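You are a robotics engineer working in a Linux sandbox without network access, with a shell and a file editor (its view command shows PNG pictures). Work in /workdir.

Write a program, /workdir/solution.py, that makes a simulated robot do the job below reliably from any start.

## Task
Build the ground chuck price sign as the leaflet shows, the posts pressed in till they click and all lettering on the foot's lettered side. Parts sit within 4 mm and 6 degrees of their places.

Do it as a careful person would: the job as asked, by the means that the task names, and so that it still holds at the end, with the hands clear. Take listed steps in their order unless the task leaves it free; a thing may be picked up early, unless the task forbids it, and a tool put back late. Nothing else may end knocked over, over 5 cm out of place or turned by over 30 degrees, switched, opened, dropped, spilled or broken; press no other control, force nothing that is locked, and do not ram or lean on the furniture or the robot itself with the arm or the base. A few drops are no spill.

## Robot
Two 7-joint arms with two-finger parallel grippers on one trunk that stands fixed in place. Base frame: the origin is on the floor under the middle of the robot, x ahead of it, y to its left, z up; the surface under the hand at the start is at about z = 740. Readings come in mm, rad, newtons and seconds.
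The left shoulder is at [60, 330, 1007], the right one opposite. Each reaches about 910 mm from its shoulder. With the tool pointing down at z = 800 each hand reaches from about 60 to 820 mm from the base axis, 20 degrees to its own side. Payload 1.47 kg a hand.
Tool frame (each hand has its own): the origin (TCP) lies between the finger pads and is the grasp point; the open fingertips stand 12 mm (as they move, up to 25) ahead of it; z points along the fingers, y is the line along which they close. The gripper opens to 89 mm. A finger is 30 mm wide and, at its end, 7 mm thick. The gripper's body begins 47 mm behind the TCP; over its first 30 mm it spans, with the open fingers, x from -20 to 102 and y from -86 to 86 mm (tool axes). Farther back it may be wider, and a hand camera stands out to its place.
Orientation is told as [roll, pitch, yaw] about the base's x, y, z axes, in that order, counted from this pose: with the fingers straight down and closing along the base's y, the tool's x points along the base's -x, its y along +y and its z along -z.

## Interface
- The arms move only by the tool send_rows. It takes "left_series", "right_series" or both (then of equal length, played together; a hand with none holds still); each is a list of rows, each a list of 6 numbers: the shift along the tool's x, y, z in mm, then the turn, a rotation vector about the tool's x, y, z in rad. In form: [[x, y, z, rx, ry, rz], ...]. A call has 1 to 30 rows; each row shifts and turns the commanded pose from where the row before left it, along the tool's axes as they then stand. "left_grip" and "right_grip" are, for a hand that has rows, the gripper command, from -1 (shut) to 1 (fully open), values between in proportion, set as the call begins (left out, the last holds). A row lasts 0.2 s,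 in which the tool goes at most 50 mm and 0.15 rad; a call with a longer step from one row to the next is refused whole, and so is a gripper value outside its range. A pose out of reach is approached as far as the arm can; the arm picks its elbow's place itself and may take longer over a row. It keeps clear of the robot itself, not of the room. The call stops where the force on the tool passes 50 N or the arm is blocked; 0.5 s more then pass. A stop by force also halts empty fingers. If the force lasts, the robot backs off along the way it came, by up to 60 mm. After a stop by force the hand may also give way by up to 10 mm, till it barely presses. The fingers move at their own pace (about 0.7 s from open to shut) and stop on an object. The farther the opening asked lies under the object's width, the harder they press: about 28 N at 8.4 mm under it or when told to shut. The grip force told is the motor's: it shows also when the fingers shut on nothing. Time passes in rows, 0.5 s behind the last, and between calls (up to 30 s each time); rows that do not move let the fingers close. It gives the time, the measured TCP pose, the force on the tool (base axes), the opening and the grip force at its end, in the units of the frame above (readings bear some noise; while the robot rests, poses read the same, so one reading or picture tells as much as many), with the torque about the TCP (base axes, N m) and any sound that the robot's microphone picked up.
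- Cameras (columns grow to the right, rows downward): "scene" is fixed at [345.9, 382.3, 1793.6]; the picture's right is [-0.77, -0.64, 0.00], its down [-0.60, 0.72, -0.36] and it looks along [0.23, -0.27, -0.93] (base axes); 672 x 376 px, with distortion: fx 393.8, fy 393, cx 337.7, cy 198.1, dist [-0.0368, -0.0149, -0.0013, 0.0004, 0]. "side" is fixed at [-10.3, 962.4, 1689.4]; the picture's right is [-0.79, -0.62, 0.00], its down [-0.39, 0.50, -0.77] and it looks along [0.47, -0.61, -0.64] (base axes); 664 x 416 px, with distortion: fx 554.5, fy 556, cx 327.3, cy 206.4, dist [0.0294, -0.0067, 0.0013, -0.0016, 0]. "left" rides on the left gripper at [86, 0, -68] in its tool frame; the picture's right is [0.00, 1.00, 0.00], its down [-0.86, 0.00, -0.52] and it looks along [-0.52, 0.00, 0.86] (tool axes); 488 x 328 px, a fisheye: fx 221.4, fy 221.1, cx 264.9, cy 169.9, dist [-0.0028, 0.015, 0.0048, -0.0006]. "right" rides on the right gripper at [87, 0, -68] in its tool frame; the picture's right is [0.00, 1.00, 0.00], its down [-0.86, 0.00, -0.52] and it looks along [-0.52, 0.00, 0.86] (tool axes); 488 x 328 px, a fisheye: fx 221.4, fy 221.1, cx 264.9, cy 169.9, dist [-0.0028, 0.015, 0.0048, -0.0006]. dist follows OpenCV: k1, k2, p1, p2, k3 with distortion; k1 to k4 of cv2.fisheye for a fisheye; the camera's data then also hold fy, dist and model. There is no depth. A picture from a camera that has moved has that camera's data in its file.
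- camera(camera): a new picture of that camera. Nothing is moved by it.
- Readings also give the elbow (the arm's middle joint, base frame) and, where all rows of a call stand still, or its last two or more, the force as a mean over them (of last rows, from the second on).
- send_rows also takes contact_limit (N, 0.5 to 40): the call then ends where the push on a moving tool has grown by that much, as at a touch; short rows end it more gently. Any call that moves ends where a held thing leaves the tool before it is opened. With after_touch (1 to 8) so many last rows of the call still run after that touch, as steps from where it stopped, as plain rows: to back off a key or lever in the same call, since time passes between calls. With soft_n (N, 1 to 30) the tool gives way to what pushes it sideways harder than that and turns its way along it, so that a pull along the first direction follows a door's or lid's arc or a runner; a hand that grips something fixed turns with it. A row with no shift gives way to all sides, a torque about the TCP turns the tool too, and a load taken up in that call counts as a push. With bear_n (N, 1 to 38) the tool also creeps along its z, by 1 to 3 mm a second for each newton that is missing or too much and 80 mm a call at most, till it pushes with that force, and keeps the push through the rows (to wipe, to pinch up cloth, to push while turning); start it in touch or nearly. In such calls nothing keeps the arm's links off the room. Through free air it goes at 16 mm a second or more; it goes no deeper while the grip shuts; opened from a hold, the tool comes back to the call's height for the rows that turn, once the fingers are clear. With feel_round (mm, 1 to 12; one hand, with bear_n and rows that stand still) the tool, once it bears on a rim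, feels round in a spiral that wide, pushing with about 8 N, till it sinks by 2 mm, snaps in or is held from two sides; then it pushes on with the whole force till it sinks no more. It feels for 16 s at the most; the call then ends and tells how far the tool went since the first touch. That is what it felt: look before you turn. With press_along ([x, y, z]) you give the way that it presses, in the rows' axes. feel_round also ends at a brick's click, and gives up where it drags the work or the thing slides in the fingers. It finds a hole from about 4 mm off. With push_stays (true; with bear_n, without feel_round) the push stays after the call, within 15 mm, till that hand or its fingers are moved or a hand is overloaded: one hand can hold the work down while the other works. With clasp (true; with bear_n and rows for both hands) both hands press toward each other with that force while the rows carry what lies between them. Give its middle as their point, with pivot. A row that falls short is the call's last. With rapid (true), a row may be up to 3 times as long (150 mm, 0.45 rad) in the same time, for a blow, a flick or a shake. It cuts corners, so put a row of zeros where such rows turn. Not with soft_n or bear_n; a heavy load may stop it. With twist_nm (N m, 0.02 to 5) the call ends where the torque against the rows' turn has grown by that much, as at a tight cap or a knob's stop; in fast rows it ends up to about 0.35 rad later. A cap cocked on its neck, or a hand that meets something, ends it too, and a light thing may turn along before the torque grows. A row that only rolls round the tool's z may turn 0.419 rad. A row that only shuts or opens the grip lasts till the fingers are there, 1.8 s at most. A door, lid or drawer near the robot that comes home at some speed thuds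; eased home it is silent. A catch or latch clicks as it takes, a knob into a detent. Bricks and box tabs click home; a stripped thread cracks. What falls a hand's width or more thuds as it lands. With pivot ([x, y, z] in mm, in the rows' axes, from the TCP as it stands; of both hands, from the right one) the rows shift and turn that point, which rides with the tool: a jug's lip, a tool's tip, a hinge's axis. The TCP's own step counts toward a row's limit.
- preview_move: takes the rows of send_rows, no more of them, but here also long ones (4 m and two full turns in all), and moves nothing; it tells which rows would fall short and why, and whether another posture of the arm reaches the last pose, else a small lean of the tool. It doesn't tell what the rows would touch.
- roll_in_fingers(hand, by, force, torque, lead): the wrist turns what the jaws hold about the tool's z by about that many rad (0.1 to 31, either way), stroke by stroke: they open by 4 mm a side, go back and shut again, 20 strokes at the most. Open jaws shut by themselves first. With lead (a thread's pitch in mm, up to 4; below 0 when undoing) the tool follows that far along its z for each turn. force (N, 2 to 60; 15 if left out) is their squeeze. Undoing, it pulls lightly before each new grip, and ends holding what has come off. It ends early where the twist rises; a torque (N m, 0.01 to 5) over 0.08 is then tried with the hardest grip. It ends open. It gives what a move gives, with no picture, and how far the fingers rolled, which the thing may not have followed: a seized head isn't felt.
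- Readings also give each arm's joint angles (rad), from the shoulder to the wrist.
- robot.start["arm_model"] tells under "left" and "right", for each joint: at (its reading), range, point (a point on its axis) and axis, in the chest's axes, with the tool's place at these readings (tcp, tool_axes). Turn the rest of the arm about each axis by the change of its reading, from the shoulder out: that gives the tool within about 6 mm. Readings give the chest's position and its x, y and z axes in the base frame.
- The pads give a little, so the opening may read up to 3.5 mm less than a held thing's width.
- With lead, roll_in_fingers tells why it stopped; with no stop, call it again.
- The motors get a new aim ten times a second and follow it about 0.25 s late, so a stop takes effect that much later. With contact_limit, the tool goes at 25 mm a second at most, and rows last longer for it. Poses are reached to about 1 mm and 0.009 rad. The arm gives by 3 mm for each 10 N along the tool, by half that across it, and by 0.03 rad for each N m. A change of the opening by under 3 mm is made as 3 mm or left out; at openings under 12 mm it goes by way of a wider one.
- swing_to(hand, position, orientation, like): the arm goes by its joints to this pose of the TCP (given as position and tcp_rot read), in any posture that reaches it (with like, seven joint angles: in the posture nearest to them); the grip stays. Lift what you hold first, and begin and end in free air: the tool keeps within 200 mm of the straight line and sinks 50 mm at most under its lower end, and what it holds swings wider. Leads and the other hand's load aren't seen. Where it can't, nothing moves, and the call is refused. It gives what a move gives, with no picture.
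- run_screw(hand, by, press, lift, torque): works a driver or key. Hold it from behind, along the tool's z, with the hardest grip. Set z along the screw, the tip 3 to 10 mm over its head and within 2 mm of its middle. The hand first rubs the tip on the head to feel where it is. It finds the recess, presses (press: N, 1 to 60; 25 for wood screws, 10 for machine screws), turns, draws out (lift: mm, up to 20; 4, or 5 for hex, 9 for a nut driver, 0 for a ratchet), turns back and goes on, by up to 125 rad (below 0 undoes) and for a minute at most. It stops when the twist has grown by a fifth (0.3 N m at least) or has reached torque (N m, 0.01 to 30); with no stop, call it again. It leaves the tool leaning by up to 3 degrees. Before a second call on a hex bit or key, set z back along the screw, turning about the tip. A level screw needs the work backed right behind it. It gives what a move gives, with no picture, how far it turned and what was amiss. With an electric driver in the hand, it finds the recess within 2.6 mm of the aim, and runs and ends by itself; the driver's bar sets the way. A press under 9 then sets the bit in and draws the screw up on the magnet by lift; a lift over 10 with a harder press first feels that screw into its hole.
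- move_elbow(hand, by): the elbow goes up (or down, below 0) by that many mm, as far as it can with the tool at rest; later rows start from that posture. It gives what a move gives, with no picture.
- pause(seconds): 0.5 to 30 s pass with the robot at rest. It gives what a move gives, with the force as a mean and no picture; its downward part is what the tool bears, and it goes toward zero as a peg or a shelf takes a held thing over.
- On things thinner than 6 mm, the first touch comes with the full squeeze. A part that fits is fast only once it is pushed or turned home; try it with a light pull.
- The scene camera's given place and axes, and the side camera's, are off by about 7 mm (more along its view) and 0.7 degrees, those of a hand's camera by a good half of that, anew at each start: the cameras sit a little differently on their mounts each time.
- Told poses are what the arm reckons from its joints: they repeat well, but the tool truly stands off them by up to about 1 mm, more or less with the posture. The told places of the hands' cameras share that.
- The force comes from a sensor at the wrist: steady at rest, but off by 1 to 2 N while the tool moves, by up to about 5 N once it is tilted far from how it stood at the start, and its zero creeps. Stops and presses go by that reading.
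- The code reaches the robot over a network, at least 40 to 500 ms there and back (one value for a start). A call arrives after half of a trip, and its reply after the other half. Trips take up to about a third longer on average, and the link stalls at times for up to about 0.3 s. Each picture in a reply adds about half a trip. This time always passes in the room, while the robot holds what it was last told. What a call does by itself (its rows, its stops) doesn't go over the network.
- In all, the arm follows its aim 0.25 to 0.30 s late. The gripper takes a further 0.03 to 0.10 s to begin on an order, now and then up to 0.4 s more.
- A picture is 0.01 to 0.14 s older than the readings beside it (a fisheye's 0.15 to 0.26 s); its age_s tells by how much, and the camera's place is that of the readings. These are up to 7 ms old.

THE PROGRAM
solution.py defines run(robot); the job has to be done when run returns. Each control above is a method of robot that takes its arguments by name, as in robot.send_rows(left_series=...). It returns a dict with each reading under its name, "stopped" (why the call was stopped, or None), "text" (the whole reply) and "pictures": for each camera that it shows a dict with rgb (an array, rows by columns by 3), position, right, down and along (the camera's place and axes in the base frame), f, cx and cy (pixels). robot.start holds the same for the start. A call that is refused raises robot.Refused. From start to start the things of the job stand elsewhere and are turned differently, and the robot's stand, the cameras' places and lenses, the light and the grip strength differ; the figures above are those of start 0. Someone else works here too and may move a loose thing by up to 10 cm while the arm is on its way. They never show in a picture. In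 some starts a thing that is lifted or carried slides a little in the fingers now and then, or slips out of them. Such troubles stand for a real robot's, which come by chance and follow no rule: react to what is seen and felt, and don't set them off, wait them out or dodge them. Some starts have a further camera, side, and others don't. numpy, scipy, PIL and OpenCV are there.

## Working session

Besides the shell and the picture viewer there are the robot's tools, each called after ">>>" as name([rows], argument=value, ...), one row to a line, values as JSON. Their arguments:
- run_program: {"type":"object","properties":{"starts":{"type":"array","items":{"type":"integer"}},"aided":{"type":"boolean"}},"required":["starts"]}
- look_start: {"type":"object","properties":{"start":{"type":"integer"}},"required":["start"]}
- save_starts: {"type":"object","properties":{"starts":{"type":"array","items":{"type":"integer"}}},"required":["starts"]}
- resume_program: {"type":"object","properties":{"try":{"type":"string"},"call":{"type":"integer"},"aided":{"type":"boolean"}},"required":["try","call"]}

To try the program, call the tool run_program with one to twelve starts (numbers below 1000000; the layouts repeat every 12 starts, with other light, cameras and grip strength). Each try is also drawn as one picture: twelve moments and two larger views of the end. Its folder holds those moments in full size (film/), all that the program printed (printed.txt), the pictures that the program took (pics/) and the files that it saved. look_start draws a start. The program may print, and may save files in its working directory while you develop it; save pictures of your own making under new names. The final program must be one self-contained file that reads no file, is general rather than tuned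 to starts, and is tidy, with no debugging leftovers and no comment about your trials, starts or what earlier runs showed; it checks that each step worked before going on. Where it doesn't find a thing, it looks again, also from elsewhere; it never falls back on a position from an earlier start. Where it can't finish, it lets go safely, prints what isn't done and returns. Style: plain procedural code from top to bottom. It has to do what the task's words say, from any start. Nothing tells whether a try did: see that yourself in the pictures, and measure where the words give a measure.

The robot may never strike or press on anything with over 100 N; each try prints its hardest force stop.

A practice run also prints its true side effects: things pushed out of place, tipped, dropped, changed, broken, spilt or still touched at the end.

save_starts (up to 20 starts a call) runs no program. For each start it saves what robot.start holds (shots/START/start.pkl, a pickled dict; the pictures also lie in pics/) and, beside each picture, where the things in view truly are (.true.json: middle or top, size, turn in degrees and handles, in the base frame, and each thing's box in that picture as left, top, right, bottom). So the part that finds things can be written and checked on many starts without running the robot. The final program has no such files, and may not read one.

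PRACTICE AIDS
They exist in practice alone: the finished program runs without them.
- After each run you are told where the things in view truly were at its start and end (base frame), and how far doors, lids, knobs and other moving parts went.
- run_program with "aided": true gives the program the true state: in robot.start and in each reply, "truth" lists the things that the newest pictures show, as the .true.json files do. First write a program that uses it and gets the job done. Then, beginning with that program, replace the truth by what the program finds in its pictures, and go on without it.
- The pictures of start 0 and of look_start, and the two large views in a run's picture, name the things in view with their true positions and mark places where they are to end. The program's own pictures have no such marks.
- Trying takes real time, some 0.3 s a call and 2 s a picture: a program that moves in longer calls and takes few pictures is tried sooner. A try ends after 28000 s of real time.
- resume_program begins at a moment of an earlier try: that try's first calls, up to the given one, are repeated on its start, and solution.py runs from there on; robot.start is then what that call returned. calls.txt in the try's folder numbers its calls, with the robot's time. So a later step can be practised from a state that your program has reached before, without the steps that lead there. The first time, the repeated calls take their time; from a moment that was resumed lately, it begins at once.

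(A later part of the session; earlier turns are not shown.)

```bash
cd /workdir && ls src; wc -l src/*; grep -n "^def \|^class " solution.py | awk -F'[ (]' '{printf "%s:%s ", $1, $2}' | sed 's/:def//g'
```

```text
a_geometry.py
b_shapes.py
c_camera.py
d_finding.py
e_arms.py
f_planning.py
g_looking.py
h_handling.py
i_job.py
   132 src/a_geometry.py
   114 src/b_shapes.py
   194 src/c_camera.py
   368 src/d_finding.py
   289 src/e_arms.py
   214 src/f_planning.py
   404 src/g_looking.py
   373 src/h_handling.py
   162 src/i_job.py
  2250 total
25:class:Setback 31:pose 41:axes_pose 47:put 51:step_between 57:unit 65:box 71:rods 83:placed 88:corners 93:distance_to 100:gaps 111:clearance 124:blocked 137:edge_rows 141:spread 146:box_edges 160:rim_edges 169:post_edges 179:oval_edges 188:shape 233:tip 238:hand_boxes 255:project 263:pixel_rays 271:in_picture 277:sample 283:make_view 291:camera_of 295:thing 300:middle_of 304:boxes_of 308:nearest_edges 323:visible_edges 344:edge_terms 361:motion_rows 367:screens_near 375:fit 417:finger_outline 427:find_mount 463:bits 467:log_colours 471:table_colour 481:looks_as_before 494:labels_of 513:labels_at 521:scan 529:table_zone 537:evidence 550:resting 556:template 572:guesses 596:surface_shows 606:skin_of 613:colour_share 624:containment 636:best_views 644:in_own_axes 649:about_middle 655:stands_raised 659:heading_of 665:holder_under 669:best_fit 680:has_room 686:find 708:unexplained 721:jogs 728:sights_missed 741:free_guesses 762:is_supported 769:find_fallen 790:posts_in 799:true_up_mounts 813:arm_model 823:forward 838:first_postures 849:inverse 873:within_reach 880:strain 887:link_boxes 895:tool_now 901:posture_now 905:gap_now 909:load_boxes 916:arm_boxes 921:obstacles 927:postures 953:act 967:straight 982:shift 986:set_gap 990:arm_room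 999:is_free 1015:postures_near 1025:find_path 1054:swing 1070:follow 1075:surroundings 1079:travel 1091:is_parked 1095:park 1111:list_grips 1140:finger_room 1145:rate_grips 1156:arrival 1161:seats_of 1167:seating_costs 1173:plan_seating 1184:some_of 1188:cheapest 1193:room_for_two 1203:handover_costs 1208:round_about 1215:can_pick 1219:rise_for 1225:plan_pick 1251:meeting_poses 1258:unhandiness 1264:effort 1268:plan_handover 1288:viewpoints 1301:plan_view 1357:face_in 1371:best_face 1378:strokes 1385:likeness 1399:read_glyph 1406:head_over_heels 1410:turn_frame 1418:read_lettering 1455:look 1462:tour 1481:of_kind 1485:is_built_in 1489:is_held 1493:loose 1497:others_than 1501:is_still_there 1506:add_holder 1516:follow_foot 1526:take_stock 1550:first_look 1568:merit 1574:search 1592:face_points 1597:view_of 1607:on_the_table 1612:end_for_end 1619:second_opinion 1631:settle 1661:refit_neighbours 1670:forget 1678:nearest_hands 1682:examine 1727:creep 1732:edge_in 1739:close_on 1747:let_go 1752:get_clear 1761:shut_empty 1772:touch_top 1796:bearing_down 1800:lift_off 1807:drag 1828:pick_up 1853:squared 1861:measure_held 1876:show 1896:hand_over 1917:set_down 1927:lay_down 1951:measure_sign 1957:seated_pose 1961:height_over 1965:take_aim 1977:sign_front 1982:watch 1998:put_in 2031:views_of_sign 2043:seen_at_seat 2056:check_seat 2074:press_home 2097:begin 2108:busy_hand 2112:seat_of 2116:open_places 2120:places_for 2127:may_be_spare 2132:soon_out_of_reach 2139:take 2157:fetch 2170:deliver 2188:go_on 2206:attempt 2218:do_step 2229:check_sign 2238:run 
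```

```bash
cd /workdir; sed -n 1105,1290p solution.py
```

```text
APPROACHES = ((SPARE_GAP, 0, 1, 0), (7, 0, 1, 0.6), (12, 0.14, 0.5, 3.5), (12, -0.14, 0.5, 3.5), (7, 0, -1, 4.5))
MEETING = np.array([400.0, 0, 960])
# Each part's height in the finished sign, and how far it goes down in touch with its neighbours to get there.
SEATS = {'post': (14, 22), 'rail': (36, 139), 'tile': (46, 12), 'panel': (110, 65), 'bar': (163, 12), 'flag': (182, 11)}


def list_grips(kind):
    """All sensible grips on a kind of part: tool poses in the part's frame, widths and costs."""
    pad = np.array(list(product(np.arange(-14, 15, 2.0), [0], np.arange(-37, 0, 2.0))))
    solid, grips = SHAPES[kind], []
    for block, axes in GRIP_BLOCKS[kind]:
        for axis, turn, sign, tilt in product(axes, (1, 2), (-1, 1), np.radians([0, 10, -10, 20, -20, 32, -32, 45, -45, 58, -58])):
            closing, inward = np.eye(3)[axis], sign * np.eye(3)[(axis + turn) % 3]
            along = np.cross(closing, inward)
            width, depth, length = 2 * abs(np.array([closing, inward, along])) @ block[4, :3]
            tilted = axes_pose((0, 0, 0), along, closing, inward) @ pose(turn=tilt * Y)
            points = put(tilted, pad)
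            bites = [depth - 1.6] if depth < 13 else [b for b in (13, 17, 23, 32, 42) if b < depth - 1]
            offsets = np.unique(np.linspace(-1, 1, 7 if length > 100 else 5) * np.clip(length / 2 - 12, 0, 66))
            for bite, offset in product(bites, offsets):
                sunk = bite - np.cos(tilt) - 15 * abs(np.sin(tilt))
                touching = points[points @ inward + sunk + np.cos(tilt) > 0]
                tip_at = block[:3, 3] + (sunk + np.cos(tilt) - depth / 2) * inward + (offset - touching.mean(0) @ along) * along
                area = 4 * np.sum(distance_to(points + tip_at, block[None]) < 0)
                lever = abs((tip_at + touching.mean(0) - solid.middle)[0]) * (kind != 'tile')
                cost = 2.5 * max(0, 1 - area / 450) ** 2 + 0.6 * abs(tilt) + lever / 60 + 0.4 * (axis != 1)
                for side in (np.eye(4), FACING_AWAY):
                    grips.append((pose(tip_at) @ tilted @ side @ pose(-tip(width) * Z), width, cost if area > 50 else np.inf))
    T, width, cost = map(np.array, zip(*grips))
    for w in np.unique(width):
        cost[(width == w) & (clearance(placed(T, hand_boxes(w)[6:]), solid.boxes) < 3)] = np.inf
    good = np.isfinite(cost)
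    return Record(T=T[good], width=width[good], cost=cost[good])


def finger_room(width, spare=SPARE_GAP):
    """The space a hand takes while it closes on a part, or opens from it."""
    return np.concatenate([hand_boxes(min(OPEN, width + spare)), hand_boxes(width)[:2]])


def rate_grips(hand, grips, T, rise, fixed, spare=SPARE_GAP, margin=1.0):
    """Costs and postures for taking or leaving a part at pose T, straight from above, by each of the grips."""
    tools = T @ grips.T
    out = Record(cost=np.full(len(tools), np.inf), inner=np.zeros((len(tools), 7)), outer=np.zeros((len(tools), 7)))
    for width in np.unique(grips.width):
        k = np.flatnonzero((grips.width == width) & (tools[:, 2, 2] < -0.4))
        rated = postures(hand, tools[k], rise * Z, finger_room(width, spare), fixed, margin)
        out.cost[k], out.inner[k], out.outer[k] = rated.cost + grips.cost[k], rated.inner, rated.outer
    return out


def arrival(kind):
    """How far over its seat a part arrives."""
    return {'tile': 82, 'rail': 165}.get(kind, SEATS[kind][1] + 40)


def seats_of(item, x):
    """The poses that count as seated at a place along the sign, in the foot's frame."""
    seat = pose([x, 0, SEATS[item.kind][0]])
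    return [seat] if item.shape.text else [seat, seat @ FACING_AWAY]


def seating_costs(hand, item, x, grips):
    """For each grip, what it costs to seat the part with it."""
    return np.min([rate_grips(hand, grips, S.foot.T @ seat, arrival(item.kind), obstacles(item)).cost
                   for seat in seats_of(item, x)], 0)


def plan_seating(hand, x):
    """How the hand can seat the part it holds, as it holds it, or None."""
    held, options = S.held[hand], []
    grip = Record(T=held.grip[None], width=np.array([held.width]), cost=np.zeros(1))
    for seat, (spare, margin) in product(seats_of(held.item, x), ((SPARE_GAP, 1.0), (8, -1.5))):
        rated = rate_grips(hand, grip, S.foot.T @ seat, arrival(held.item.kind), obstacles(), spare, margin)
        options.append(Record(cost=rated.cost[0] + 2 * (margin < 0) + effort(hand, rated.outer[0]), seat=seat, spare=spare,
                              grip=held.grip, inner=rated.inner[0], outer=rated.outer[0]))
    return min((o for o in options if np.isfinite(o.cost)), key=lambda o: o.cost, default=None)


def some_of(grips, k):
    return Record(T=grips.T[k], width=grips.width[k], cost=grips.cost[k])


def cheapest(cost, most):
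    k = np.argsort(cost)[:most]
    return k[np.isfinite(cost[k])]


def room_for_two(grip, width, others):
    """How clear a second hand, at each of the other grips, keeps of a hand at this grip while one comes and one goes."""
    def swept(T, w):
        return np.concatenate([placed(T @ pose(-back * Z), finger_room(w)) for back in (0, 35)], -3)
    room = np.zeros(len(others.T))
    for w in np.unique(others.width):
        room[others.width == w] = clearance(swept(others.T[others.width == w], w), swept(grip, width), 12)
    return room


def handover_costs(grip, width, takers, taker_costs):
    room = room_for_two(grip, width, takers)
    return np.where(room > 3.5, taker_costs + 1.5 * (1 - room / 12) ** 2, np.inf)


def round_about(item):
    """What a hand has to keep off at a part. Each bump on the way to it makes the other things count as larger."""
    fixed = obstacles(item)
    fixed[len(ROOM):, 4, 3] += 2 * min(item.bumps, 3)
    return fixed


def can_pick(item, T, fixed):
    return any(np.isfinite(rate_grips(hand, S.grips[item.kind], T, RISE, fixed, 10).cost).any() for hand in HANDS)


def rise_for(item):
    """How far a part has to go straight up to be free."""
    in_sign = clearance(boxes_of([item]), boxes_of(S.sign[1:])) < 5
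    return max(RISE, S.foot.T[2, 3] + 195 - item.T[2, 3]) if in_sign else RISE


def plan_pick(item, places):
    """The best hand and grip to pick up a part that is to go to one of these places along the sign. Seating it with
    the same grip is best, handing it over next best, and laying it down for another grip the last resort.
    Where room is short, the fingers open less, or close askew."""
    grips, options = S.grips[item.kind], []
    hides_sign = (abs(grips.T[:, 1, 1]) > 0.9) * (item.kind == 'tile' and not item.sign)
    seating = {hand: [seating_costs(hand, item, x, grips) for x in places] for hand in HANDS}
    for (spare, skew, margin, extra), hand in product(APPROACHES, HANDS):
        if any(option.cost < 7 * extra for option in options):
            break
        skewed = about_middle(item, pose(turn=skew * Z))
        picking = rate_grips(hand, grips, skewed, rise_for(item), round_about(item), spare, margin)
        own = picking.cost + effort(hand, picking.outer) + extra + 30 * hides_sign
        np.add.at(own, [k for h, k in item.tried if h == hand], 1.0)
        onward = np.minimum(np.max(seating[hand], 0), 20.0)
        takers = [cheapest(cost, 60) for cost in seating[OTHER[hand]]]
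        for k in cheapest(own, 70) if all(map(len, takers)) else ():
            if own[k] + 4 < min([(own + onward).min()] + [option.cost for option in options]):
                onward[k] = min(onward[k], 4 + max(
                    handover_costs(grips.T[k], grips.width[k], some_of(grips, t), cost[t]).min()
                    for t, cost in zip(takers, seating[OTHER[hand]])))
        options += [Record(cost=own[k] + onward[k], hand=hand, index=k, width=grips.width[k], spare=spare, skew=skew,
                           posture=picking.outer[k]) for k in cheapest(own + onward, 1)]
    return min(options, key=lambda o: o.cost, default=None)


def meeting_poses(item, count=1500):
    """Poses in all orientations for a part in the free air between the arms."""
    turns = Rotation.random(count, random_state=1).as_rotvec()
    places = MEETING + np.random.default_rng(1).uniform(-1, 1, (count, 3)) * [50, 70, 30]
    return pose(places, turns) @ pose(-item.shape.middle)


def unhandiness(hand, tools):
    """How far tools point from down, ahead and toward the other arm."""
    handy = unit(np.array([0.45, -0.7 * np.sign(S.arm[hand].points[1, 1]), -0.55]))
    return 1 - tools[..., :3, 2] @ handy


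def effort(hand, q):
    return 0.12 * norm(q - posture_now(hand), axis=-1)


def plan_handover(giver, x):
    """Where the hands meet, and the grip by which the other hand takes the part to seat it."""
    held, taker = S.held[giver], OTHER[giver]
    grips, fixed = S.grips[held.item.kind], obstacles()
    cost = seating_costs(taker, held.item, x, grips)
    k = cheapest(cost, 200)
    cost = handover_costs(held.grip, held.width, some_of(grips, k), cost[k])
    meetings = meeting_poses(held.item)
    for index in k[cheapest(cost, 6)]:
        grip, width = grips.T[index], grips.width[index]
        T = meetings[cheapest(unhandiness(giver, meetings @ held.grip) ** 2 + unhandiness(taker, meetings @ grip) ** 2, 120)]
        giving, taking = (postures(hand, T @ g, -back * (T @ g)[:, :3, 2], hand_boxes(OPEN), fixed, 35)
                          for hand, g, back in ((giver, held.grip, 60), (taker, grip, RISE)))
        for n in cheapest(giving.cost + taking.cost + effort(giver, giving.inner) + effort(taker, taking.outer), 40):
            arms = link_boxes(giver, giving.inner[[n]]), link_boxes(taker, taking.inner[[n]])
            if clearance(arms[0], arms[1][0]) > 25 and clearance(placed(T[n], held.item.shape.boxes), fixed) > 25:
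                return Record(grip=grip, width=width, giving=giving.inner[n], taking=taking.outer[n])
    return None


def viewpoints(point, facing, cone, distances):
    """Tool poses whose camera looks at a point from within a cone round a direction, with a cost for each."""
    rng = np.random.default_rng(2)
```

```bash
cd /workdir && sed -n 1725,1950p solution.py
```

```text
def creep(hand, goal, limit):
    """Moves slowly in a straight line and stops at a touch of `limit` newtons."""
    return straight(hand, goal, 5.0, contact_limit=limit)


def edge_in(hand, goal, limit):
    """Brings open fingers round a part, and tells whether they got there."""
    if not creep(hand, goal, limit) and norm(step_between(tool_now(hand), goal)[:3]) > 1.8:
        creep(hand, goal, limit)
    return norm(step_between(tool_now(hand), goal)[:3]) < 3.5


def close_on(hand, item, grip, width, skew=0.0):
    """Shuts the fingers, and tells whether they have found a part of that width."""
    set_gap(hand, 0)
    if width - 4.5 < gap_now(hand) < width + 2.5 + 30 * abs(skew):
        S.held[hand] = Record(item=item, grip=grip, width=width, misses=0)
    return S.held[hand] is not None


def let_go(hand, spare=SPARE_GAP):
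    width, S.held[hand] = S.held[hand].width, None
    set_gap(hand, width + spare)


def get_clear(hand):
    """Draws a hand back from whatever it is close to."""
    tool, boxes, fixed = tool_now(hand), load_boxes(hand), surroundings(hand)
    if clearance(placed(tool, boxes), fixed) < 15:
        way = max((Z, -tool[:3, 2], unit(Z - tool[:3, 2])),
                  key=lambda w: clearance(placed(pose(np.outer((10, 25, 60), w)) @ tool, boxes), fixed).sum())
        creep(hand, pose(60 * way) @ tool, 12)


def shut_empty(hand):
    """Shuts the fingers, after raising them over anything that may stand between them."""
    for _ in range(4):
        if clearance(placed(tool_now(hand), hand_boxes(0)[:2]), obstacles()) < 10:
            creep(hand, pose(45 * Z) @ tool_now(hand), 12)
    set_gap(hand, 0)
    if gap_now(hand) > 3:
        set_gap(hand, gap_now(hand) + SPARE_GAP)
        raise Setback(f'something is between the fingers of the {hand} hand')


def touch_top(item, point, way=0 * Z):
    """Sets shut fingertips down on a part, with room to go on along a way; returns that hand, or None."""
    headings = heading_of(item) + np.arange(8) * np.pi / 4
    options = []
    for hand in HANDS:
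        outward = unit((point - S.arm[hand].points[1]) * [1, 1, 0])
        leans = np.repeat([0 * Z] + [angle * pose(turn=aside * Z)[:3, :3] @ np.cross(outward, Z)
                                     for angle, aside in product((0.2, 0.35, 0.5, 0.65), (0, -0.8, 0.8, np.pi))], 8, axis=0)
        tools = pose(point, leans) @ pose(turn=np.outer(np.resize(headings, len(leans)), Z)) @ POINTING_DOWN @ pose(-tip(0) * Z)
        coming, going = (postures(hand, tools, line, hand_boxes(0), obstacles(item), 1) for line in (40 * Z, way))
        cost = coming.cost + going.cost + 12 * norm(leans, axis=1) + effort(hand, coming.outer)
        options += [(cost[k], hand, tools[k], coming.outer[k]) for k in cheapest(cost, 1)]
    if not options:
        return None
    _, hand, tool, posture = min(options, key=lambda option: option[0])
    shut_empty(hand)
    travel(hand, posture)
    straight(hand, pose(40 * Z) @ tool)
    if not creep(hand, pose(-9 * Z) @ tool, 4):
        forget(item)
        raise Setback(f'the fingers felt no {item.kind}')
    return hand


def bearing_down(hand, force):
    return {'bear_n': force, 'press_along': (-tool_now(hand)[2, :3]).tolist()}


def lift_off(hand):
    """Takes a hand up from a press. The second move takes up what the arm had given under the load."""
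    above = pose(40 * Z) @ tool_now(hand)
    straight(hand, above, 20)
    straight(hand, above)


def drag(item):
    """Draws a part that no grip fits on into open room, with the fingertips on its top."""
    boxes, fixed, middle = boxes_of([item]), boxes_of(others_than(item)), put(item.T, item.shape.boxes[0][:3, 3])[0]
    column = middle + np.arange(200)[:, None] * Z
    top = column[distance_to(column, boxes).min(1) > 0][0]
    headings = heading_of(item) + np.arange(24) * np.pi / 12
    ways = np.array([length * np.array([np.cos(a), np.sin(a), 0]) for length in (20, 45, 80, 130, 190, 260) for a in headings])
    room = clearance(placed(pose(ways[:, None] * np.linspace(0, 1, 11)[:, None] + Z), boxes), fixed, 35)
    jammed = np.maximum(0, np.minimum(room[:, 0], 0) - room.min(1))
    astray = np.maximum(0, abs(middle + ways - [520, 0, 0])[:, :2] - [170, 440]).sum(1)
    ways = ways[cheapest(6 * jammed - room[:, -1] + norm(ways, axis=1) / 10 + astray / 3, 40)]
    helpful = (way for way in ways if can_pick(item, pose(way) @ item.T, round_about(item)))
    for way in chain(helpful, ways):
        if hand := touch_top(item, top, way):
            shift(hand, way, 6, **bearing_down(hand, 6))
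            lift_off(hand)
            item.T, S.views = pose(way) @ item.T, []
            return
    raise Setback(f'no hand can reach the {item.kind}')


def pick_up(item, plan):
    """Takes a resting part and lifts it. One that stays askew in the fingers counts as missed, and is laid down again."""
    hand, grip, rise = plan.hand, S.grips[item.kind].T[plan.index], rise_for(item) * Z
    set_gap(hand, plan.width + plan.spare)
    travel(hand, plan.posture)
    seen = best_fit(look(hand), [thing(item.kind, item.T)], others_than(item), (2, 2, 0.01, 1e-4, 1e-4, 0.01))
    if seen.seen > 12 and (seen.quality < 0.25 or norm(middle_of(seen) - middle_of(item)) > 5):
        raise Setback(f'the {item.kind} has moved')
    item.home, S.views = about_middle(seen, pose(turn=plan.skew * Z)), []
    goal = item.home @ grip
    straight(hand, pose(rise) @ goal)
    got_there = edge_in(hand, goal, 6)
    item.bumps = 0 if got_there else item.bumps + 1
    if not (got_there and close_on(hand, item, grip, plan.width, plan.skew)):
        set_gap(hand, plan.width + plan.spare)
        shift(hand, rise)
        raise Setback(f'the {hand} hand missed the {item.kind}')
    held = S.held[hand]
    if plan.skew and gap_now(hand) > plan.width + 1.2:
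        item.home, held.width, held.misses = seen.T, gap_now(hand), 2
    held.grip = inv(item.home) @ tool_now(hand)
    if creep(hand, pose(rise) @ goal, 20):
        raise Setback(f'the {item.kind} caught on something')


def squared(item, grip):
    """A grip with the part flat and centred between the pads."""
    closing, at = np.round(grip[:3, 1]), grip[:3, 3]
    square = pose(turn=np.cross(grip[:3, 1], closing)) @ grip
    square[:3, 3] = at - closing * ((at - item.shape.middle) @ closing)
    return square


def measure_held(hand, views):
    """Finds how a part sits in the fingers, in which it may have slid a little, or a lot."""
    held, tool = S.held[hand], tool_now(hand)
    pads, grip = pose((tip(held.width) - 8) * Z), squared(held.item, held.grip)
    little = [np.eye(4)] + [T for s in (1, -1) for T in (pose(7 * s * X), pose(7 * s * Z), pose(turn=0.15 * s * Y))]
    a_lot = [pose([x, 0, z], a * Y) for x, z, a in product((0, -12, 12, -24, 24), (0, -12, 12), (0, -0.25, 0.25, -0.5, 0.5))]
    for slides, least in ((little, 0.38), (a_lot, 0.25)):
        poses = [tool @ pads @ slide @ inv(pads) @ inv(grip) for slide in slides]
        best = best_fit(views, [thing(held.item.kind, T) for T in poses], others_than(held.item), IN_FINGERS, (8, 5, 3, 2, 2), tool)
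        if best.quality > least:
            held.item.T, held.grip = best.T, inv(best.T) @ tool
            break
    return best.quality


def show(hand):
    """Holds a part's lettered face before the other hand's camera, and reads it."""
    held, item = S.held[hand], S.held[hand].item
    toward = unit(np.array([-0.1, -np.sign(S.arm[hand].points[1, 1]), 0.3]))
    T = meeting_poses(item)
    cost = unhandiness(hand, T @ held.grip) ** 2 + 3 * (1 + T[:, :3, 1] @ toward)
    k = cheapest(cost, 80)
    rated = postures(hand, T[k] @ held.grip, 0 * Z, load_boxes(hand), obstacles(), 35)
    held.misses += 1
    for n in cheapest(rated.cost + cost[k] + effort(hand, rated.inner), 12)[held.misses - 1::3]:
        travel(hand, rated.inner[n])
        if view_of([OTHER[hand]], face_points(item), -item.T[:3, 1], 0.5, (170, 230)):
            break
    views = look(*HANDS)
    measure_held(hand, views)
    read_lettering(item, views)
    if item.sign:
        held.misses = 0


def hand_over(giver, plan):
    """Passes the held part to the other hand."""
    held, taker = S.held[giver], OTHER[giver]
    item = held.item
    set_gap(taker, plan.width + SPARE_GAP)
    travel(giver, plan.giving)
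    travel(taker, plan.taking, make_way=False)
    measure_held(giver, look(*HANDS))
    if room_for_two(held.grip, held.width, Record(T=plan.grip[None], width=np.array([plan.width])))[0] < 1:
        raise Setback(f'the {item.kind} has slid in the fingers')
    goal = item.T @ plan.grip
    straight(taker, goal @ pose(-RISE * Z))
    if not (edge_in(taker, goal, 5) and close_on(taker, item, plan.grip, plan.width)):
        set_gap(taker, plan.width + SPARE_GAP)
        straight(taker, goal @ pose(-RISE * Z))
        held.misses += 1
        raise Setback(f'the {taker} hand missed the {item.kind}')
    let_go(giver)
    straight(giver, tool_now(giver) @ pose(-60 * Z))


def set_down(hand, goal):
    """Lowers the tool till its load rests; if that stops on the rim of a holder's pocket, it feels about."""
    for *offset, force in PROBES:
        creep(hand, pose([*offset, -3]) @ goal, force / 2)
        height = tool_now(hand)[2, 3] - goal[2, 3]
        if height < 6:
            return
        straight(hand, pose([*offset, height + 5]) @ goal)


def lay_down(hand, at_home):
    """Lays the held part on a free spot within easy reach, or back where it was."""
    held, item = S.held[hand], S.held[hand].item
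    rests = np.array([resting(item.kind, rest @ flip, TABLE) for rest in (ON_FACE, ON_SIDE, UPRIGHT) for flip in (UPRIGHT, FACING_AWAY)])
    rests = rests[(rests @ held.grip)[:, 2, 2] < -0.3]
    spots = np.array([pose([x, y, 0], a * Z) for x, y, a in product((380, 440, 500), range(-400, 401, 50), np.arange(8) * np.pi / 4)])
    T = np.concatenate([item.home[None], (spots[:, None] @ rests).reshape(-1, 4, 4)])
    middles = put(T, item.shape.middle)[:, 0]
    room = clearance(placed(T, item.shape.boxes), obstacles()[len(ROOM):], 70)
    cost = np.where(room > 20, abs(middles - [440, 0, TABLE]) @ [0.004, 0.002, 0.2] - room / 25, np.inf)
    cost[0] = -10 if at_home else 10
    k = np.union1d(cheapest(cost, 200), [0])
    rated = postures(hand, T[k] @ held.grip, RISE * Z, finger_room(held.width, 8), obstacles(), -1.5)
    for n in cheapest(rated.cost + cost[k], 1):
        travel(hand, rated.outer[n])
        set_down(hand, T[k[n]] @ held.grip)
        break
    else:
        creep(hand, pose((TABLE - tool_now(hand)[2, 3]) * Z) @ tool_now(hand), 4)
    let_go(hand, 8)
    shift(hand, RISE * Z)
    item.T, S.views = on_the_table(item, item.T) if item.T[2, 3] < TABLE else item.T, []
```

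```bash
cd /workdir && sed -n 186,254p solution.py; sed -n 2095,2250p solution.py
```

```text
def shape(colours, boxes, more_edges=(), outlined=slice(None), text=None):
    """A kind of thing. Its first box is its body; `text` spans its lettering as (half width, Z from, Z to)."""
    boxes = np.array(boxes)
    ends = corners(boxes)
    edges = np.array(box_edges(boxes, boxes[outlined]) + list(more_edges))
    return Record(colours=colours, boxes=boxes, edges=edges, text=text, middle=(ends.min(0) + ends.max(0)) / 2,
                  size=np.ptp(ends, axis=0))


SOCKETS = (-115, 115)
SLOTS = {'$': -78, '3': -39, '.': 0, '9': 39, '8': 78}
SHAPES = {
    'foot': shape(['black'], [box(270.6, 32, (12, 36)), box(280, 100, (0, 12))],
                  [row for x in SOCKETS for row in rim_edges(x, 34, 24.6, 18.6)], text=(65, 18, 30)),
    'post': shape(['grey', 'white', 'black'], [box(24, 18, (0, 161))], post_edges(3.4, 22)),
    'rail': shape(['black'], [box(204, 18, (0, 22)), box(218, 6, (3, 22))],
                  [row for x in SLOTS.values() for row in rim_edges(x, 20, 30.6, 6.6)], text=(55, 6, 16)),
    'tile': shape(['yellow'], [box(36, 12, (12, 64)), box(30, 6, (0, 12))], text=(15, 15, 61)),
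    'panel': shape(['red'], [box(218, 6, (0, 52))], text=(90, 17, 37)),
    'bar': shape(['black'], [box(264, 27, (0, 20)), box(37, 18.6, (20, 30))], rim_edges(0, 28, 20.6, 6.6)),
    'flag': shape(['orange'], [box(60, 6, (15.5, 50.5)), box(20, 6, (0, 11)), box(98, 6, (26, 40)), box(16, 6, (11, 55))],
                  oval_edges(104, 44, 33, 6), slice(1, 2), text=(36, 26, 39)),
    'spare panel': shape(['blue'], [box(218, 6, (0, 52))]),
    'tile holder': shape(['grey'], [box(260, 50, (0, 20))]),
    'post holder': shape(['grey'], [box(260, 50, (0, 28))]),
    'panel holder': shape(['grey'], [box(250, 50, (0, 16))]),
    'flag holder': shape(['grey'], [box(120, 50, (0, 20))]),
    'leaflet': shape(['white'], [box(420, 193, (0, 4)), *placed(pose(-96 * Y, -0.47 * X), box(420, (0, 2), (0, 297))[None])],
                     outlined=slice(1)),
}
# Where a part can be gripped: a block of it, and the axes along which the fingers may close on that block.
GRIP_BLOCKS = {
    'post': [(box(24, 18, (0, 161)), (0, 1))],
    'rail': [(box(204, 18, (0, 22)), (1, 2))],
    'tile': [(box(36, 12, (12, 64)), (0, 1)), (box(26, 12, (0, 64)), (2,))],
    'panel': [(box(218, 6, (0, 52)), (1, 2))],
    'bar': [(box(264, 27, (0, 20)), (1,)), (box(26, 27, (0, 30)), (2,))],
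    'flag': [(box(64, 6, (13, 53)), (1,)), (box(20, 6, (0, 55)), (2,))],
}
ROOM = np.array([box((150, 1100), 1800, (640, TABLE)), box((1010, 1100), 1800, (TABLE, 1600)),
                 box((-200, 150), 860, (640, 1000)), box((-130, 0), 130, (1000, 1900))])
NEAREST_LOAD = 230.0  # a held part is carried at least this far ahead, over the table
UNSEEN = box((250, 1010), 1600, (TABLE, TABLE + 180))[None]  # where things may stand before the table has been seen


def tip(gap):
    """How far the fingertips stand ahead of the TCP at this opening."""
    return np.sqrt(55 ** 2 - (gap / 2 - 9) ** 2) - 30


def hand_boxes(gap):
    """The gripper in its tool frame: the fingers first, then their links, the camera, the housing and a block on it."""
    g, t = gap / 2, tip(gap)
    fingers = [box(width, (side * (g + inner), side * (g + outer)), (t - back, t - front))
               for width, inner, outer, back, front in ((31, 0, 7.5, 40, 0), (31, 0, 12, 40, 14), (38, 1, 25, 58, 29))
               for side in (-1, 1)]
    links = [box(38, (side * 2, side * (g + 42)), (-77, t - 47)) for side in (-1, 1)]
    body = [box((20, 103), 56, (-100, -47)), box(78, 112, (-155, -76)), box((-56, -30), 32, (-116, -80))]
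    return np.array(fingers + links + body)


# ---------------------------------------------------------------- hand cameras and fitting shapes to their pictures

SIGHT = unit(np.array([-0.517, 0, 0.856]))
MOUNT = axes_pose([86.5, 0, -67.6], Y, np.cross(SIGHT, Y), SIGHT)




def begin(robot):
    S.robot, S.now, S.clicks, S.unpressed, S.placing = robot, robot.start, 0, None, None
    S.arm = {hand: arm_model(robot.start, hand) for hand in HANDS}
    S.held, S.mount, S.table_colour = dict.fromkeys(HANDS), {}, {}
    S.foot, S.things, S.sign, S.guessed, S.random = None, [], [], [], np.random.default_rng(0)
    S.views, S.first_views, S.tours, S.missing = [], [], 0, None
    S.grips = {kind: list_grips(kind) for kind in GRIP_BLOCKS}
    S.parked = {hand: inverse(hand, (pose([300, side * 560, 1040], side * np.pi / 2 * Z) @ POINTING_DOWN)[None])[0][0]
                for hand, side in zip(HANDS, (1, -1))}


def busy_hand():
    return next((hand for hand in HANDS if S.held[hand]), None)


def seat_of(part):
    return inv(S.foot.T) @ part.T


def open_places(kind, places):
    return [x for x in places if all(abs(seat_of(part)[0, 3] - x) > 5 for part in S.sign if part.kind == kind)]


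def places_for(item, places):
    """Those of a step's open places that a part may go to."""
    if item.kind != 'tile':
        return places[:1]
    return [x for x in places if not item.sign or SLOTS.get(item.sign) == x]


def may_be_spare(item):
    """An unread tile in a holder may not belong to this sign: it is left alone till the table has been searched."""
    return item.kind == 'tile' and not item.sign and stands_raised(item)


def soon_out_of_reach():
    """A part on the table that no hand could get at once the sign stands in the way, or None."""
    sign = placed(S.foot.T, box(270, 40, (0, 200))[None])
    parts = [t for t in loose('tile') + loose('rail') + loose('bar') if not stands_raised(t) and len(t.tried) < 3]
    return next((t for t in parts if not can_pick(t, t.T, np.concatenate([obstacles(t, *loose('post')), sign]))), None)


def take(item, places):
    """Examines a part, and picks it up if it may go to one of these places."""
    item.tried.append((None, None))
    if len(item.tried) > 7:
        forget(item)
        raise Setback(f'the {item.kind} may not lie as it seems to')
    examine(item)
    if not places_for(item, places) or may_be_spare(item) and S.tours < len(STATIONS):
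        return
    if plan := plan_pick(item, places_for(item, places)):
        item.tried[-1] = plan.hand, plan.index
        pick_up(item, plan)
    elif stands_raised(item):
        raise Setback(f'no hand can reach the {item.kind}')
    else:
        drag(item)


def fetch(kind, places):
    """Works toward having a part for one of these places in a hand."""
    for hand in HANDS:
        park(hand)
    candidates = [t for t in loose(kind) if places_for(t, places) and not (may_be_spare(t) and len(t.tried) >= S.tours)]
    if len(S.sign) == 1 and (item := soon_out_of_reach()):
        take(item, list(SLOTS.values()) if item.kind == 'tile' else [0])
    elif candidates:
        take(min(candidates, key=lambda t: (may_be_spare(t), len(t.tried) // 2, norm(middle_of(t)[:2]))), places)
    else:
        search(kind)


def deliver(hand, kind, places):
    """Works toward seating the part that a hand holds; one whose turn has not come is laid within easy reach."""
    item = S.held[hand].item
    S.placing = None
    if item.kind != kind or S.held[hand].misses > 1:
        lay_down(hand, at_home=False)
    elif item.shape.text and not item.sign:
        show(hand)
    elif not places_for(item, places):
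        lay_down(hand, at_home=True)
    elif plan := plan_seating(hand, places_for(item, places)[0]):
        put_in(hand, plan)
    elif plan := plan_handover(hand, places_for(item, places)[0]):
        hand_over(hand, plan)
    else:
        lay_down(hand, at_home=False)


def go_on(kind, places):
    """Makes the next move toward filling these places with parts of this kind."""
    if not S.foot:
        first_look()
    elif S.placing and not busy_hand():
        check_seat(**vars(S.placing))
    elif S.missing:
        search(S.missing)
    elif not S.foot.sided:
        examine(S.foot)
    elif S.unpressed:
        press_home(S.unpressed)
    elif busy_hand():
        deliver(busy_hand(), kind, places)
    else:
        fetch(kind, places)


def attempt(move, *arguments):
    """Makes a move and tells whether it went through. If not, or if a measurement made no sense, the hands draw back."""
    try:
        move(*arguments)
        return True
    except (Setback, S.robot.Refused, ValueError, IndexError) as setback:
        print(f'Setback: {setback}.')
    for hand in HANDS if move is not get_clear else ():
        attempt(get_clear, hand)
    return False


def do_step(kind, places):
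    """Carries out one step of the leaflet; gives up after too many moves without a part going in."""
    moves, built = 0, len(S.sign)
    while open_places(kind, places) or S.unpressed:
        moves, built = (0, len(S.sign)) if len(S.sign) > built else (moves + 1, built)
        if moves > 36:
            return False
        attempt(go_on, kind, open_places(kind, places))
    return True


def check_sign():
    """Looks at the finished sign and tells which parts do not show as they should. The rail shows by the tiles,
    and the posts by the bar."""
    outline = [[-120, 0, 50], [120, 0, 50], [-120, 0, 175], [120, 0, 175], [-40, 0, 215], [0, 0, 235], [40, 0, 215]]
    views = views_of_sign(put(S.foot.T, np.array(outline)) + 20 * sign_front(), (250, 330))
    wrong = [part.kind for part in S.sign[1:] if part.kind not in ('rail', 'post') and not seen_at_seat(part, seat_of(part), views)[1]]
    print(f'Not sure: not seen in its seat: {", ".join(wrong)}.' if wrong else 'The sign is built.')


def run(robot):
    begin(robot)
    for number, (kind, places) in enumerate(STEPS):
        if not do_step(kind, places):
            print('Not done:', ', '.join(kind for kind, _ in STEPS[number:]))
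            break
    else:
        attempt(check_sign)
    for _ in range(3):
        if busy_hand():
            attempt(lay_down, busy_hand(), False)
    for hand in HANDS:
        attempt(park, hand)
```

```bash
cd /workdir && awk '$2>1480' runs/029_start15600/calls.txt | awk '{printf "%s:%s:%s ", $1,int($2),substr($4,1,4)}' | cut -c1-4200; echo; ls runs/029_start15600/pics | tail -4; cat runs/029_start15600/pics/$(ls runs/029_start15600/pics | grep json | tail -1); cat tmp/stub.py; cat wrap.py
```

```text
882:1483:send 883:1484:send 884:1488:send 885:1489:send 886:1492:swin 887:1494:swin 888:1496:swin 889:1497:paus 890:1497:came 891:1497:came 892:1499:send 893:1502:send 894:1504:send 895:1505:send 896:1506:send 897:1508:swin 898:1510:swin 899:1511:swin 900:1514:swin 901:1515:paus 902:1515:came 903:1515:came 904:1516:send 905:1519:send 906:1520:paus 907:1520:came 908:1520:came 909:1521:send 910:1523:send 911:1524:send 912:1526:send 913:1527:paus 914:1527:came 915:1527:came 916:1528:swin 917:1531:swin 918:1533:swin 919:1535:swin 920:1538:swin 921:1539:paus 922:1539:came 923:1542:swin 924:1544:swin 925:1546:swin 926:1549:swin 927:1550:paus 928:1550:came 929:1552:send 930:1554:swin 931:1555:paus 932:1555:came 933:1556:send 934:1559:send 935:1560:send 936:1564:send 937:1565:swin 938:1567:swin 939:1568:paus 940:1568:came 941:1568:came 942:1571:swin 943:1573:send 944:1574:send 945:1577:swin 946:1580:swin 947:1581:paus 948:1581:came 949:1583:swin 950:1584:paus 951:1584:came 952:1586:send 953:1587:swin 954:1588:paus 955:1588:came 956:1590:swin 957:1591:paus 958:1591:came 959:1594:swin 960:1596:swin 961:1598:swin 962:1601:swin 963:1602:paus 964:1602:came 965:1605:swin 966:1606:paus 967:1606:came 968:1609:swin 969:1612:swin 970:1614:swin 971:1616:swin 972:1618:paus 973:1618:came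 974:1619:swin 975:1620:paus 976:1620:came 977:1622:swin 978:1623:paus 979:1623:came 980:1625:swin 981:1626:paus 982:1626:came 983:1628:swin 984:1629:send 985:1632:swin 986:1633:swin 987:1634:paus 988:1635:came 989:1637:swin 990:1638:paus 991:1638:came 992:1641:swin 993:1643:swin 994:1646:swin 995:1648:swin 996:1649:paus 997:1649:came 998:1652:swin 999:1653:paus 1000:1653:came 1001:1656:swin 1002:1659:swin 1003:1661:swin 1004:1664:swin 1005:1665:paus 1006:1665:came 1007:1666:swin 1008:1668:paus 1009:1668:came 1010:1669:swin 1011:1670:paus 1012:1670:came 1013:1673:swin 1014:1675:swin 1015:1678:swin 1016:1680:swin 1017:1681:paus 1018:1681:came 1019:1684:swin 1020:1690:swin 1021:1691:paus 1022:1691:came 1023:1693:swin 1024:1695:swin 1025:1697:swin 1026:1699:swin 1027:1701:swin 1028:1702:paus 1029:1702:came 1030:1704:send 1031:1706:swin 1032:1707:paus 1033:1707:came 1034:1708:send 1035:1712:send 1036:1713:send 1037:1715:send 1038:1716:send 1039:1719:swin 1040:1721:swin 1041:1724:swin 1042:1726:swin 1043:1728:swin 1044:1729:paus 1045:1729:came 1046:1730:swin 1047:1733:swin 1048:1735:swin 1049:1737:swin 1050:1739:swin 1051:1740:paus 1052:1740:came 1053:1742:swin 1054:1743:paus 1055:1743:came 1056:1746:send 1057:1748:swin 1058:1749:paus 1059:1749:came 1060:1750:send 1061:1753:send 1062:1755:send 1063:1756:send 1064:1757:send 1065:1760:swin 1066:1764:swin 1067:1767:swin 1068:1768:paus 1069:1768:came 1070:1769:swin 1071:1771:swin 1072:1774:swin 1073:1776:swin 1074:1778:swin 1075:1779:paus 1076:1779:came 1077:1781:swin 1078:1782:paus 1079:1782:came 1080:1784:swin 1081:1788:swin 1082:1790:swin 1083:1791:paus 1084:1791:came 1085:1794:send 1086:1796:swin 1087:1797:send 1088:1800:send 1089:1802:send 1090:1803:send 1091:1804:send 1092:1806:swin 1093:1809:swin 1094:1810:paus 1095:1810:came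 1096:1812:swin 1097:1814:swin 1098:1816:swin 1099:1818:swin 1100:1819:paus 1101:1819:came 1102:1822:swin 1103:1823:paus 1104:1823:came 1105:1826:swin 1106:1828:swin 1107:1830:paus 1108:1830:came 1109:1832:swin 1110:1834:swin 1111:1835:paus 1112:1836:came 1113:1839:send 1114:1840:swin 1115:1841:paus 1116:1841:came 1117:1844:swin 1118:1847:swin 1119:1849:swin 1120:1851:paus 1121:1851:came 1122:1854:swin 1123:1857:swin 1124:1858:paus 1125:1858:came 1126:1860:swin 1127:1861:paus 1128:1862:came 1129:1865:swin 1130:1867:swin 1131:1868:paus 1132:1868:came 1133:1884:swin 1134:1886:swin 1135:1887:paus 1136:1887:came 1137:1890:swin 1138:1891:paus 1139:1891:came 1140:1895:send 1141:1896:swin 1142:1897:send 1143:1900:send 1144:1901:send 1145:1902:send 1146:1903:send 1147:1906:swin 1148:1910:swin 1149:1912:swin 1150:1913:paus 1151:1914:came 1152:1915:swin 1153:1917:swin 1154:1919:swin 1155:1921:swin 1156:1923:swin 1157:1924:paus 1158:1924:came 1159:1927:swin 1160:1928:paus 1161:1928:came 1162:1931:swin 1163:1934:swin 1164:1935:paus 1165:1935:came 1166:1938:swin 1167:1940:swin 1168:1942:paus 1169:1942:cam

991_left.json
991_left.png
995_left.json
995_left.png
{"position": [588.9, 472.7, 938.9], "right": [0.999, 0.0459, -0.0013], "down": [0.04, -0.8552, 0.5168], "along": [0.0226, -0.5162, -0.8562], "f": 221.4, "cx": 264.9, "cy": 169.9, "fy": 221.1, "dist": [-0.0028, 0.015, 0.0048, -0.0006], "model": "fisheye", "age_s": 0.189}import sys
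sys.path.insert(0,'/workdir')
from wrap import run
"""dev wrapper: logs calls, keeps views and truth"""
import sys, time, pickle, traceback, functools, warnings
warnings.simplefilter('ignore')
sys.path.insert(0,'/workdir')
import numpy as np, sign
from sign import S, HANDS
np.set_printoptions(suppress=True,linewidth=200,precision=1)
LOG=None; SHOTS=[]; depth=[0]; N=[0]; TRUTH={}
def log(*a): print(' '*depth[0]+' '.join(str(x) for x in a),file=LOG,flush=True)
def brief(x):
    if isinstance(x,sign.Record) and hasattr(x,'kind'): return f'<{x.kind} {x.sign or ""} {sign.middle_of(x)} q{x.quality:.2f}>'
    if isinstance(x,(str,int,bool)) or x is None: return str(x)
    if isinstance(x,(float,np.floating)): return f'{x:.2f}'
    if isinstance(x,sign.Record): return '{'+' '.join(f'{k}={brief(v)}' for k,v in vars(x).items() if k in('cost','hand','width','spare'))+'}'
    return '.'
def trace(name):
    f=getattr(sign,name)
    @functools.wraps(f)
    def g(*a,**k):
        log('>',name,*map(brief,a)); depth[0]+=1; t0=time.process_time()
        try: r=f(*a,**k)
        except sign.Setback as e: depth[0]-=1; log('<',name,'SETBACK',e); raise
        depth[0]-=1; log('<',name,brief(r),*[brief(x) for x in a[:1] if isinstance(x,sign.Record)],f'cpu{time.process_time()-t0:.1f}'); return r
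    setattr(sign,name,g)
class Proxy:
    def __init__(s,robot): s.r=robot; s.start=robot.start; s.Refused=robot.Refused
    def __getattr__(s,name):
        def call(**k):
            N[0]+=1
            try: r=getattr(s.r,name)(**k)
            except s.r.Refused as e: log('#',N[0],name,'REFUSED',e); raise
            for t in r.get('truth') or []: TRUTH[t['name'],sum(1 for u in r['truth'][:r['truth'].index(t)] if u['name']==t['name'])]=t
            if name=='camera': s.last=r; return r
            if name!='pause':
                h=k.get('hand') or ('left' if 'left_series' in k else 'right'); extra=''
                if name=='swing_to': extra='dq%.2f'%abs(np.array(r[h+'_joint angles'])-k['like']).max()
                else: extra=f"n{len(k[h+'_series'])} "+' '.join(f'{a}={b}' for a,b in k.items() if a in('contact_limit','bear_n','soft_n'))
                log('#',N[0],name[:5],h[0],np.array(r[h+'_position']),'F',np.array(r[h+'_contact_force']),'gap',r[h+'_finger_gap'],extra,r['stopped'] or '',*[l for l in r['text'].split('\n') if 'heard' in l])
            return r
        return call
def run(robot,entry=None):
    global LOG
    LOG=open('log.txt','w'); P=Proxy(robot); t0=time.time()
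    mk=sign.make_view
    def make_view(hand,picture,tool,boxes):
        v=mk(hand,picture,tool,boxes); v.n=len(SHOTS)
        SHOTS.append(dict(hand=hand,picture={k:x for k,x in picture.items()},tool=tool,robot=boxes,call=N[0],truth=P.last.get('truth'),mount=dict(S.mount),colour=dict(S.table_colour),
            now={k:x for k,x in S.now.items() if k not in('pictures','truth')},things=[(t.kind,t.T.copy(),t.sign,t.sided,any(t is p for p in S.sign),t.quality) for t in S.things],
            held={h:(x.item.kind,x.grip.copy(),x.width) for h,x in S.held.items() if x}))
        log('@ view',v.n,hand,'call',N[0]); return v
    sign.make_view=make_view
    for n in 'first_look take_stock examine settle pick_up plan_pick measure_held measure_sign show hand_over plan_handover lay_down put_in watch check_seat press_home get_clear search drag check_sign'.split():
        if hasattr(sign,n): trace(n)
    import hooks; hooks.install(sys.modules[__name__],P)
    try: (entry or sign.run)(P)
    except BaseException: print("CRASH",traceback.format_exc()[-160:]); log(traceback.format_exc())
    finally:
        pickle.dump(SHOTS,open('views.pkl','wb')); pickle.dump({k:v for k,v in robot.start.items() if k!='pictures'},open('start.pkl','wb'))
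        print(f'calls {N[0]} pics {len(SHOTS)} real {time.time()-t0:.0f} cpu {time.process_time():.0f} built',len(S.sign))
```

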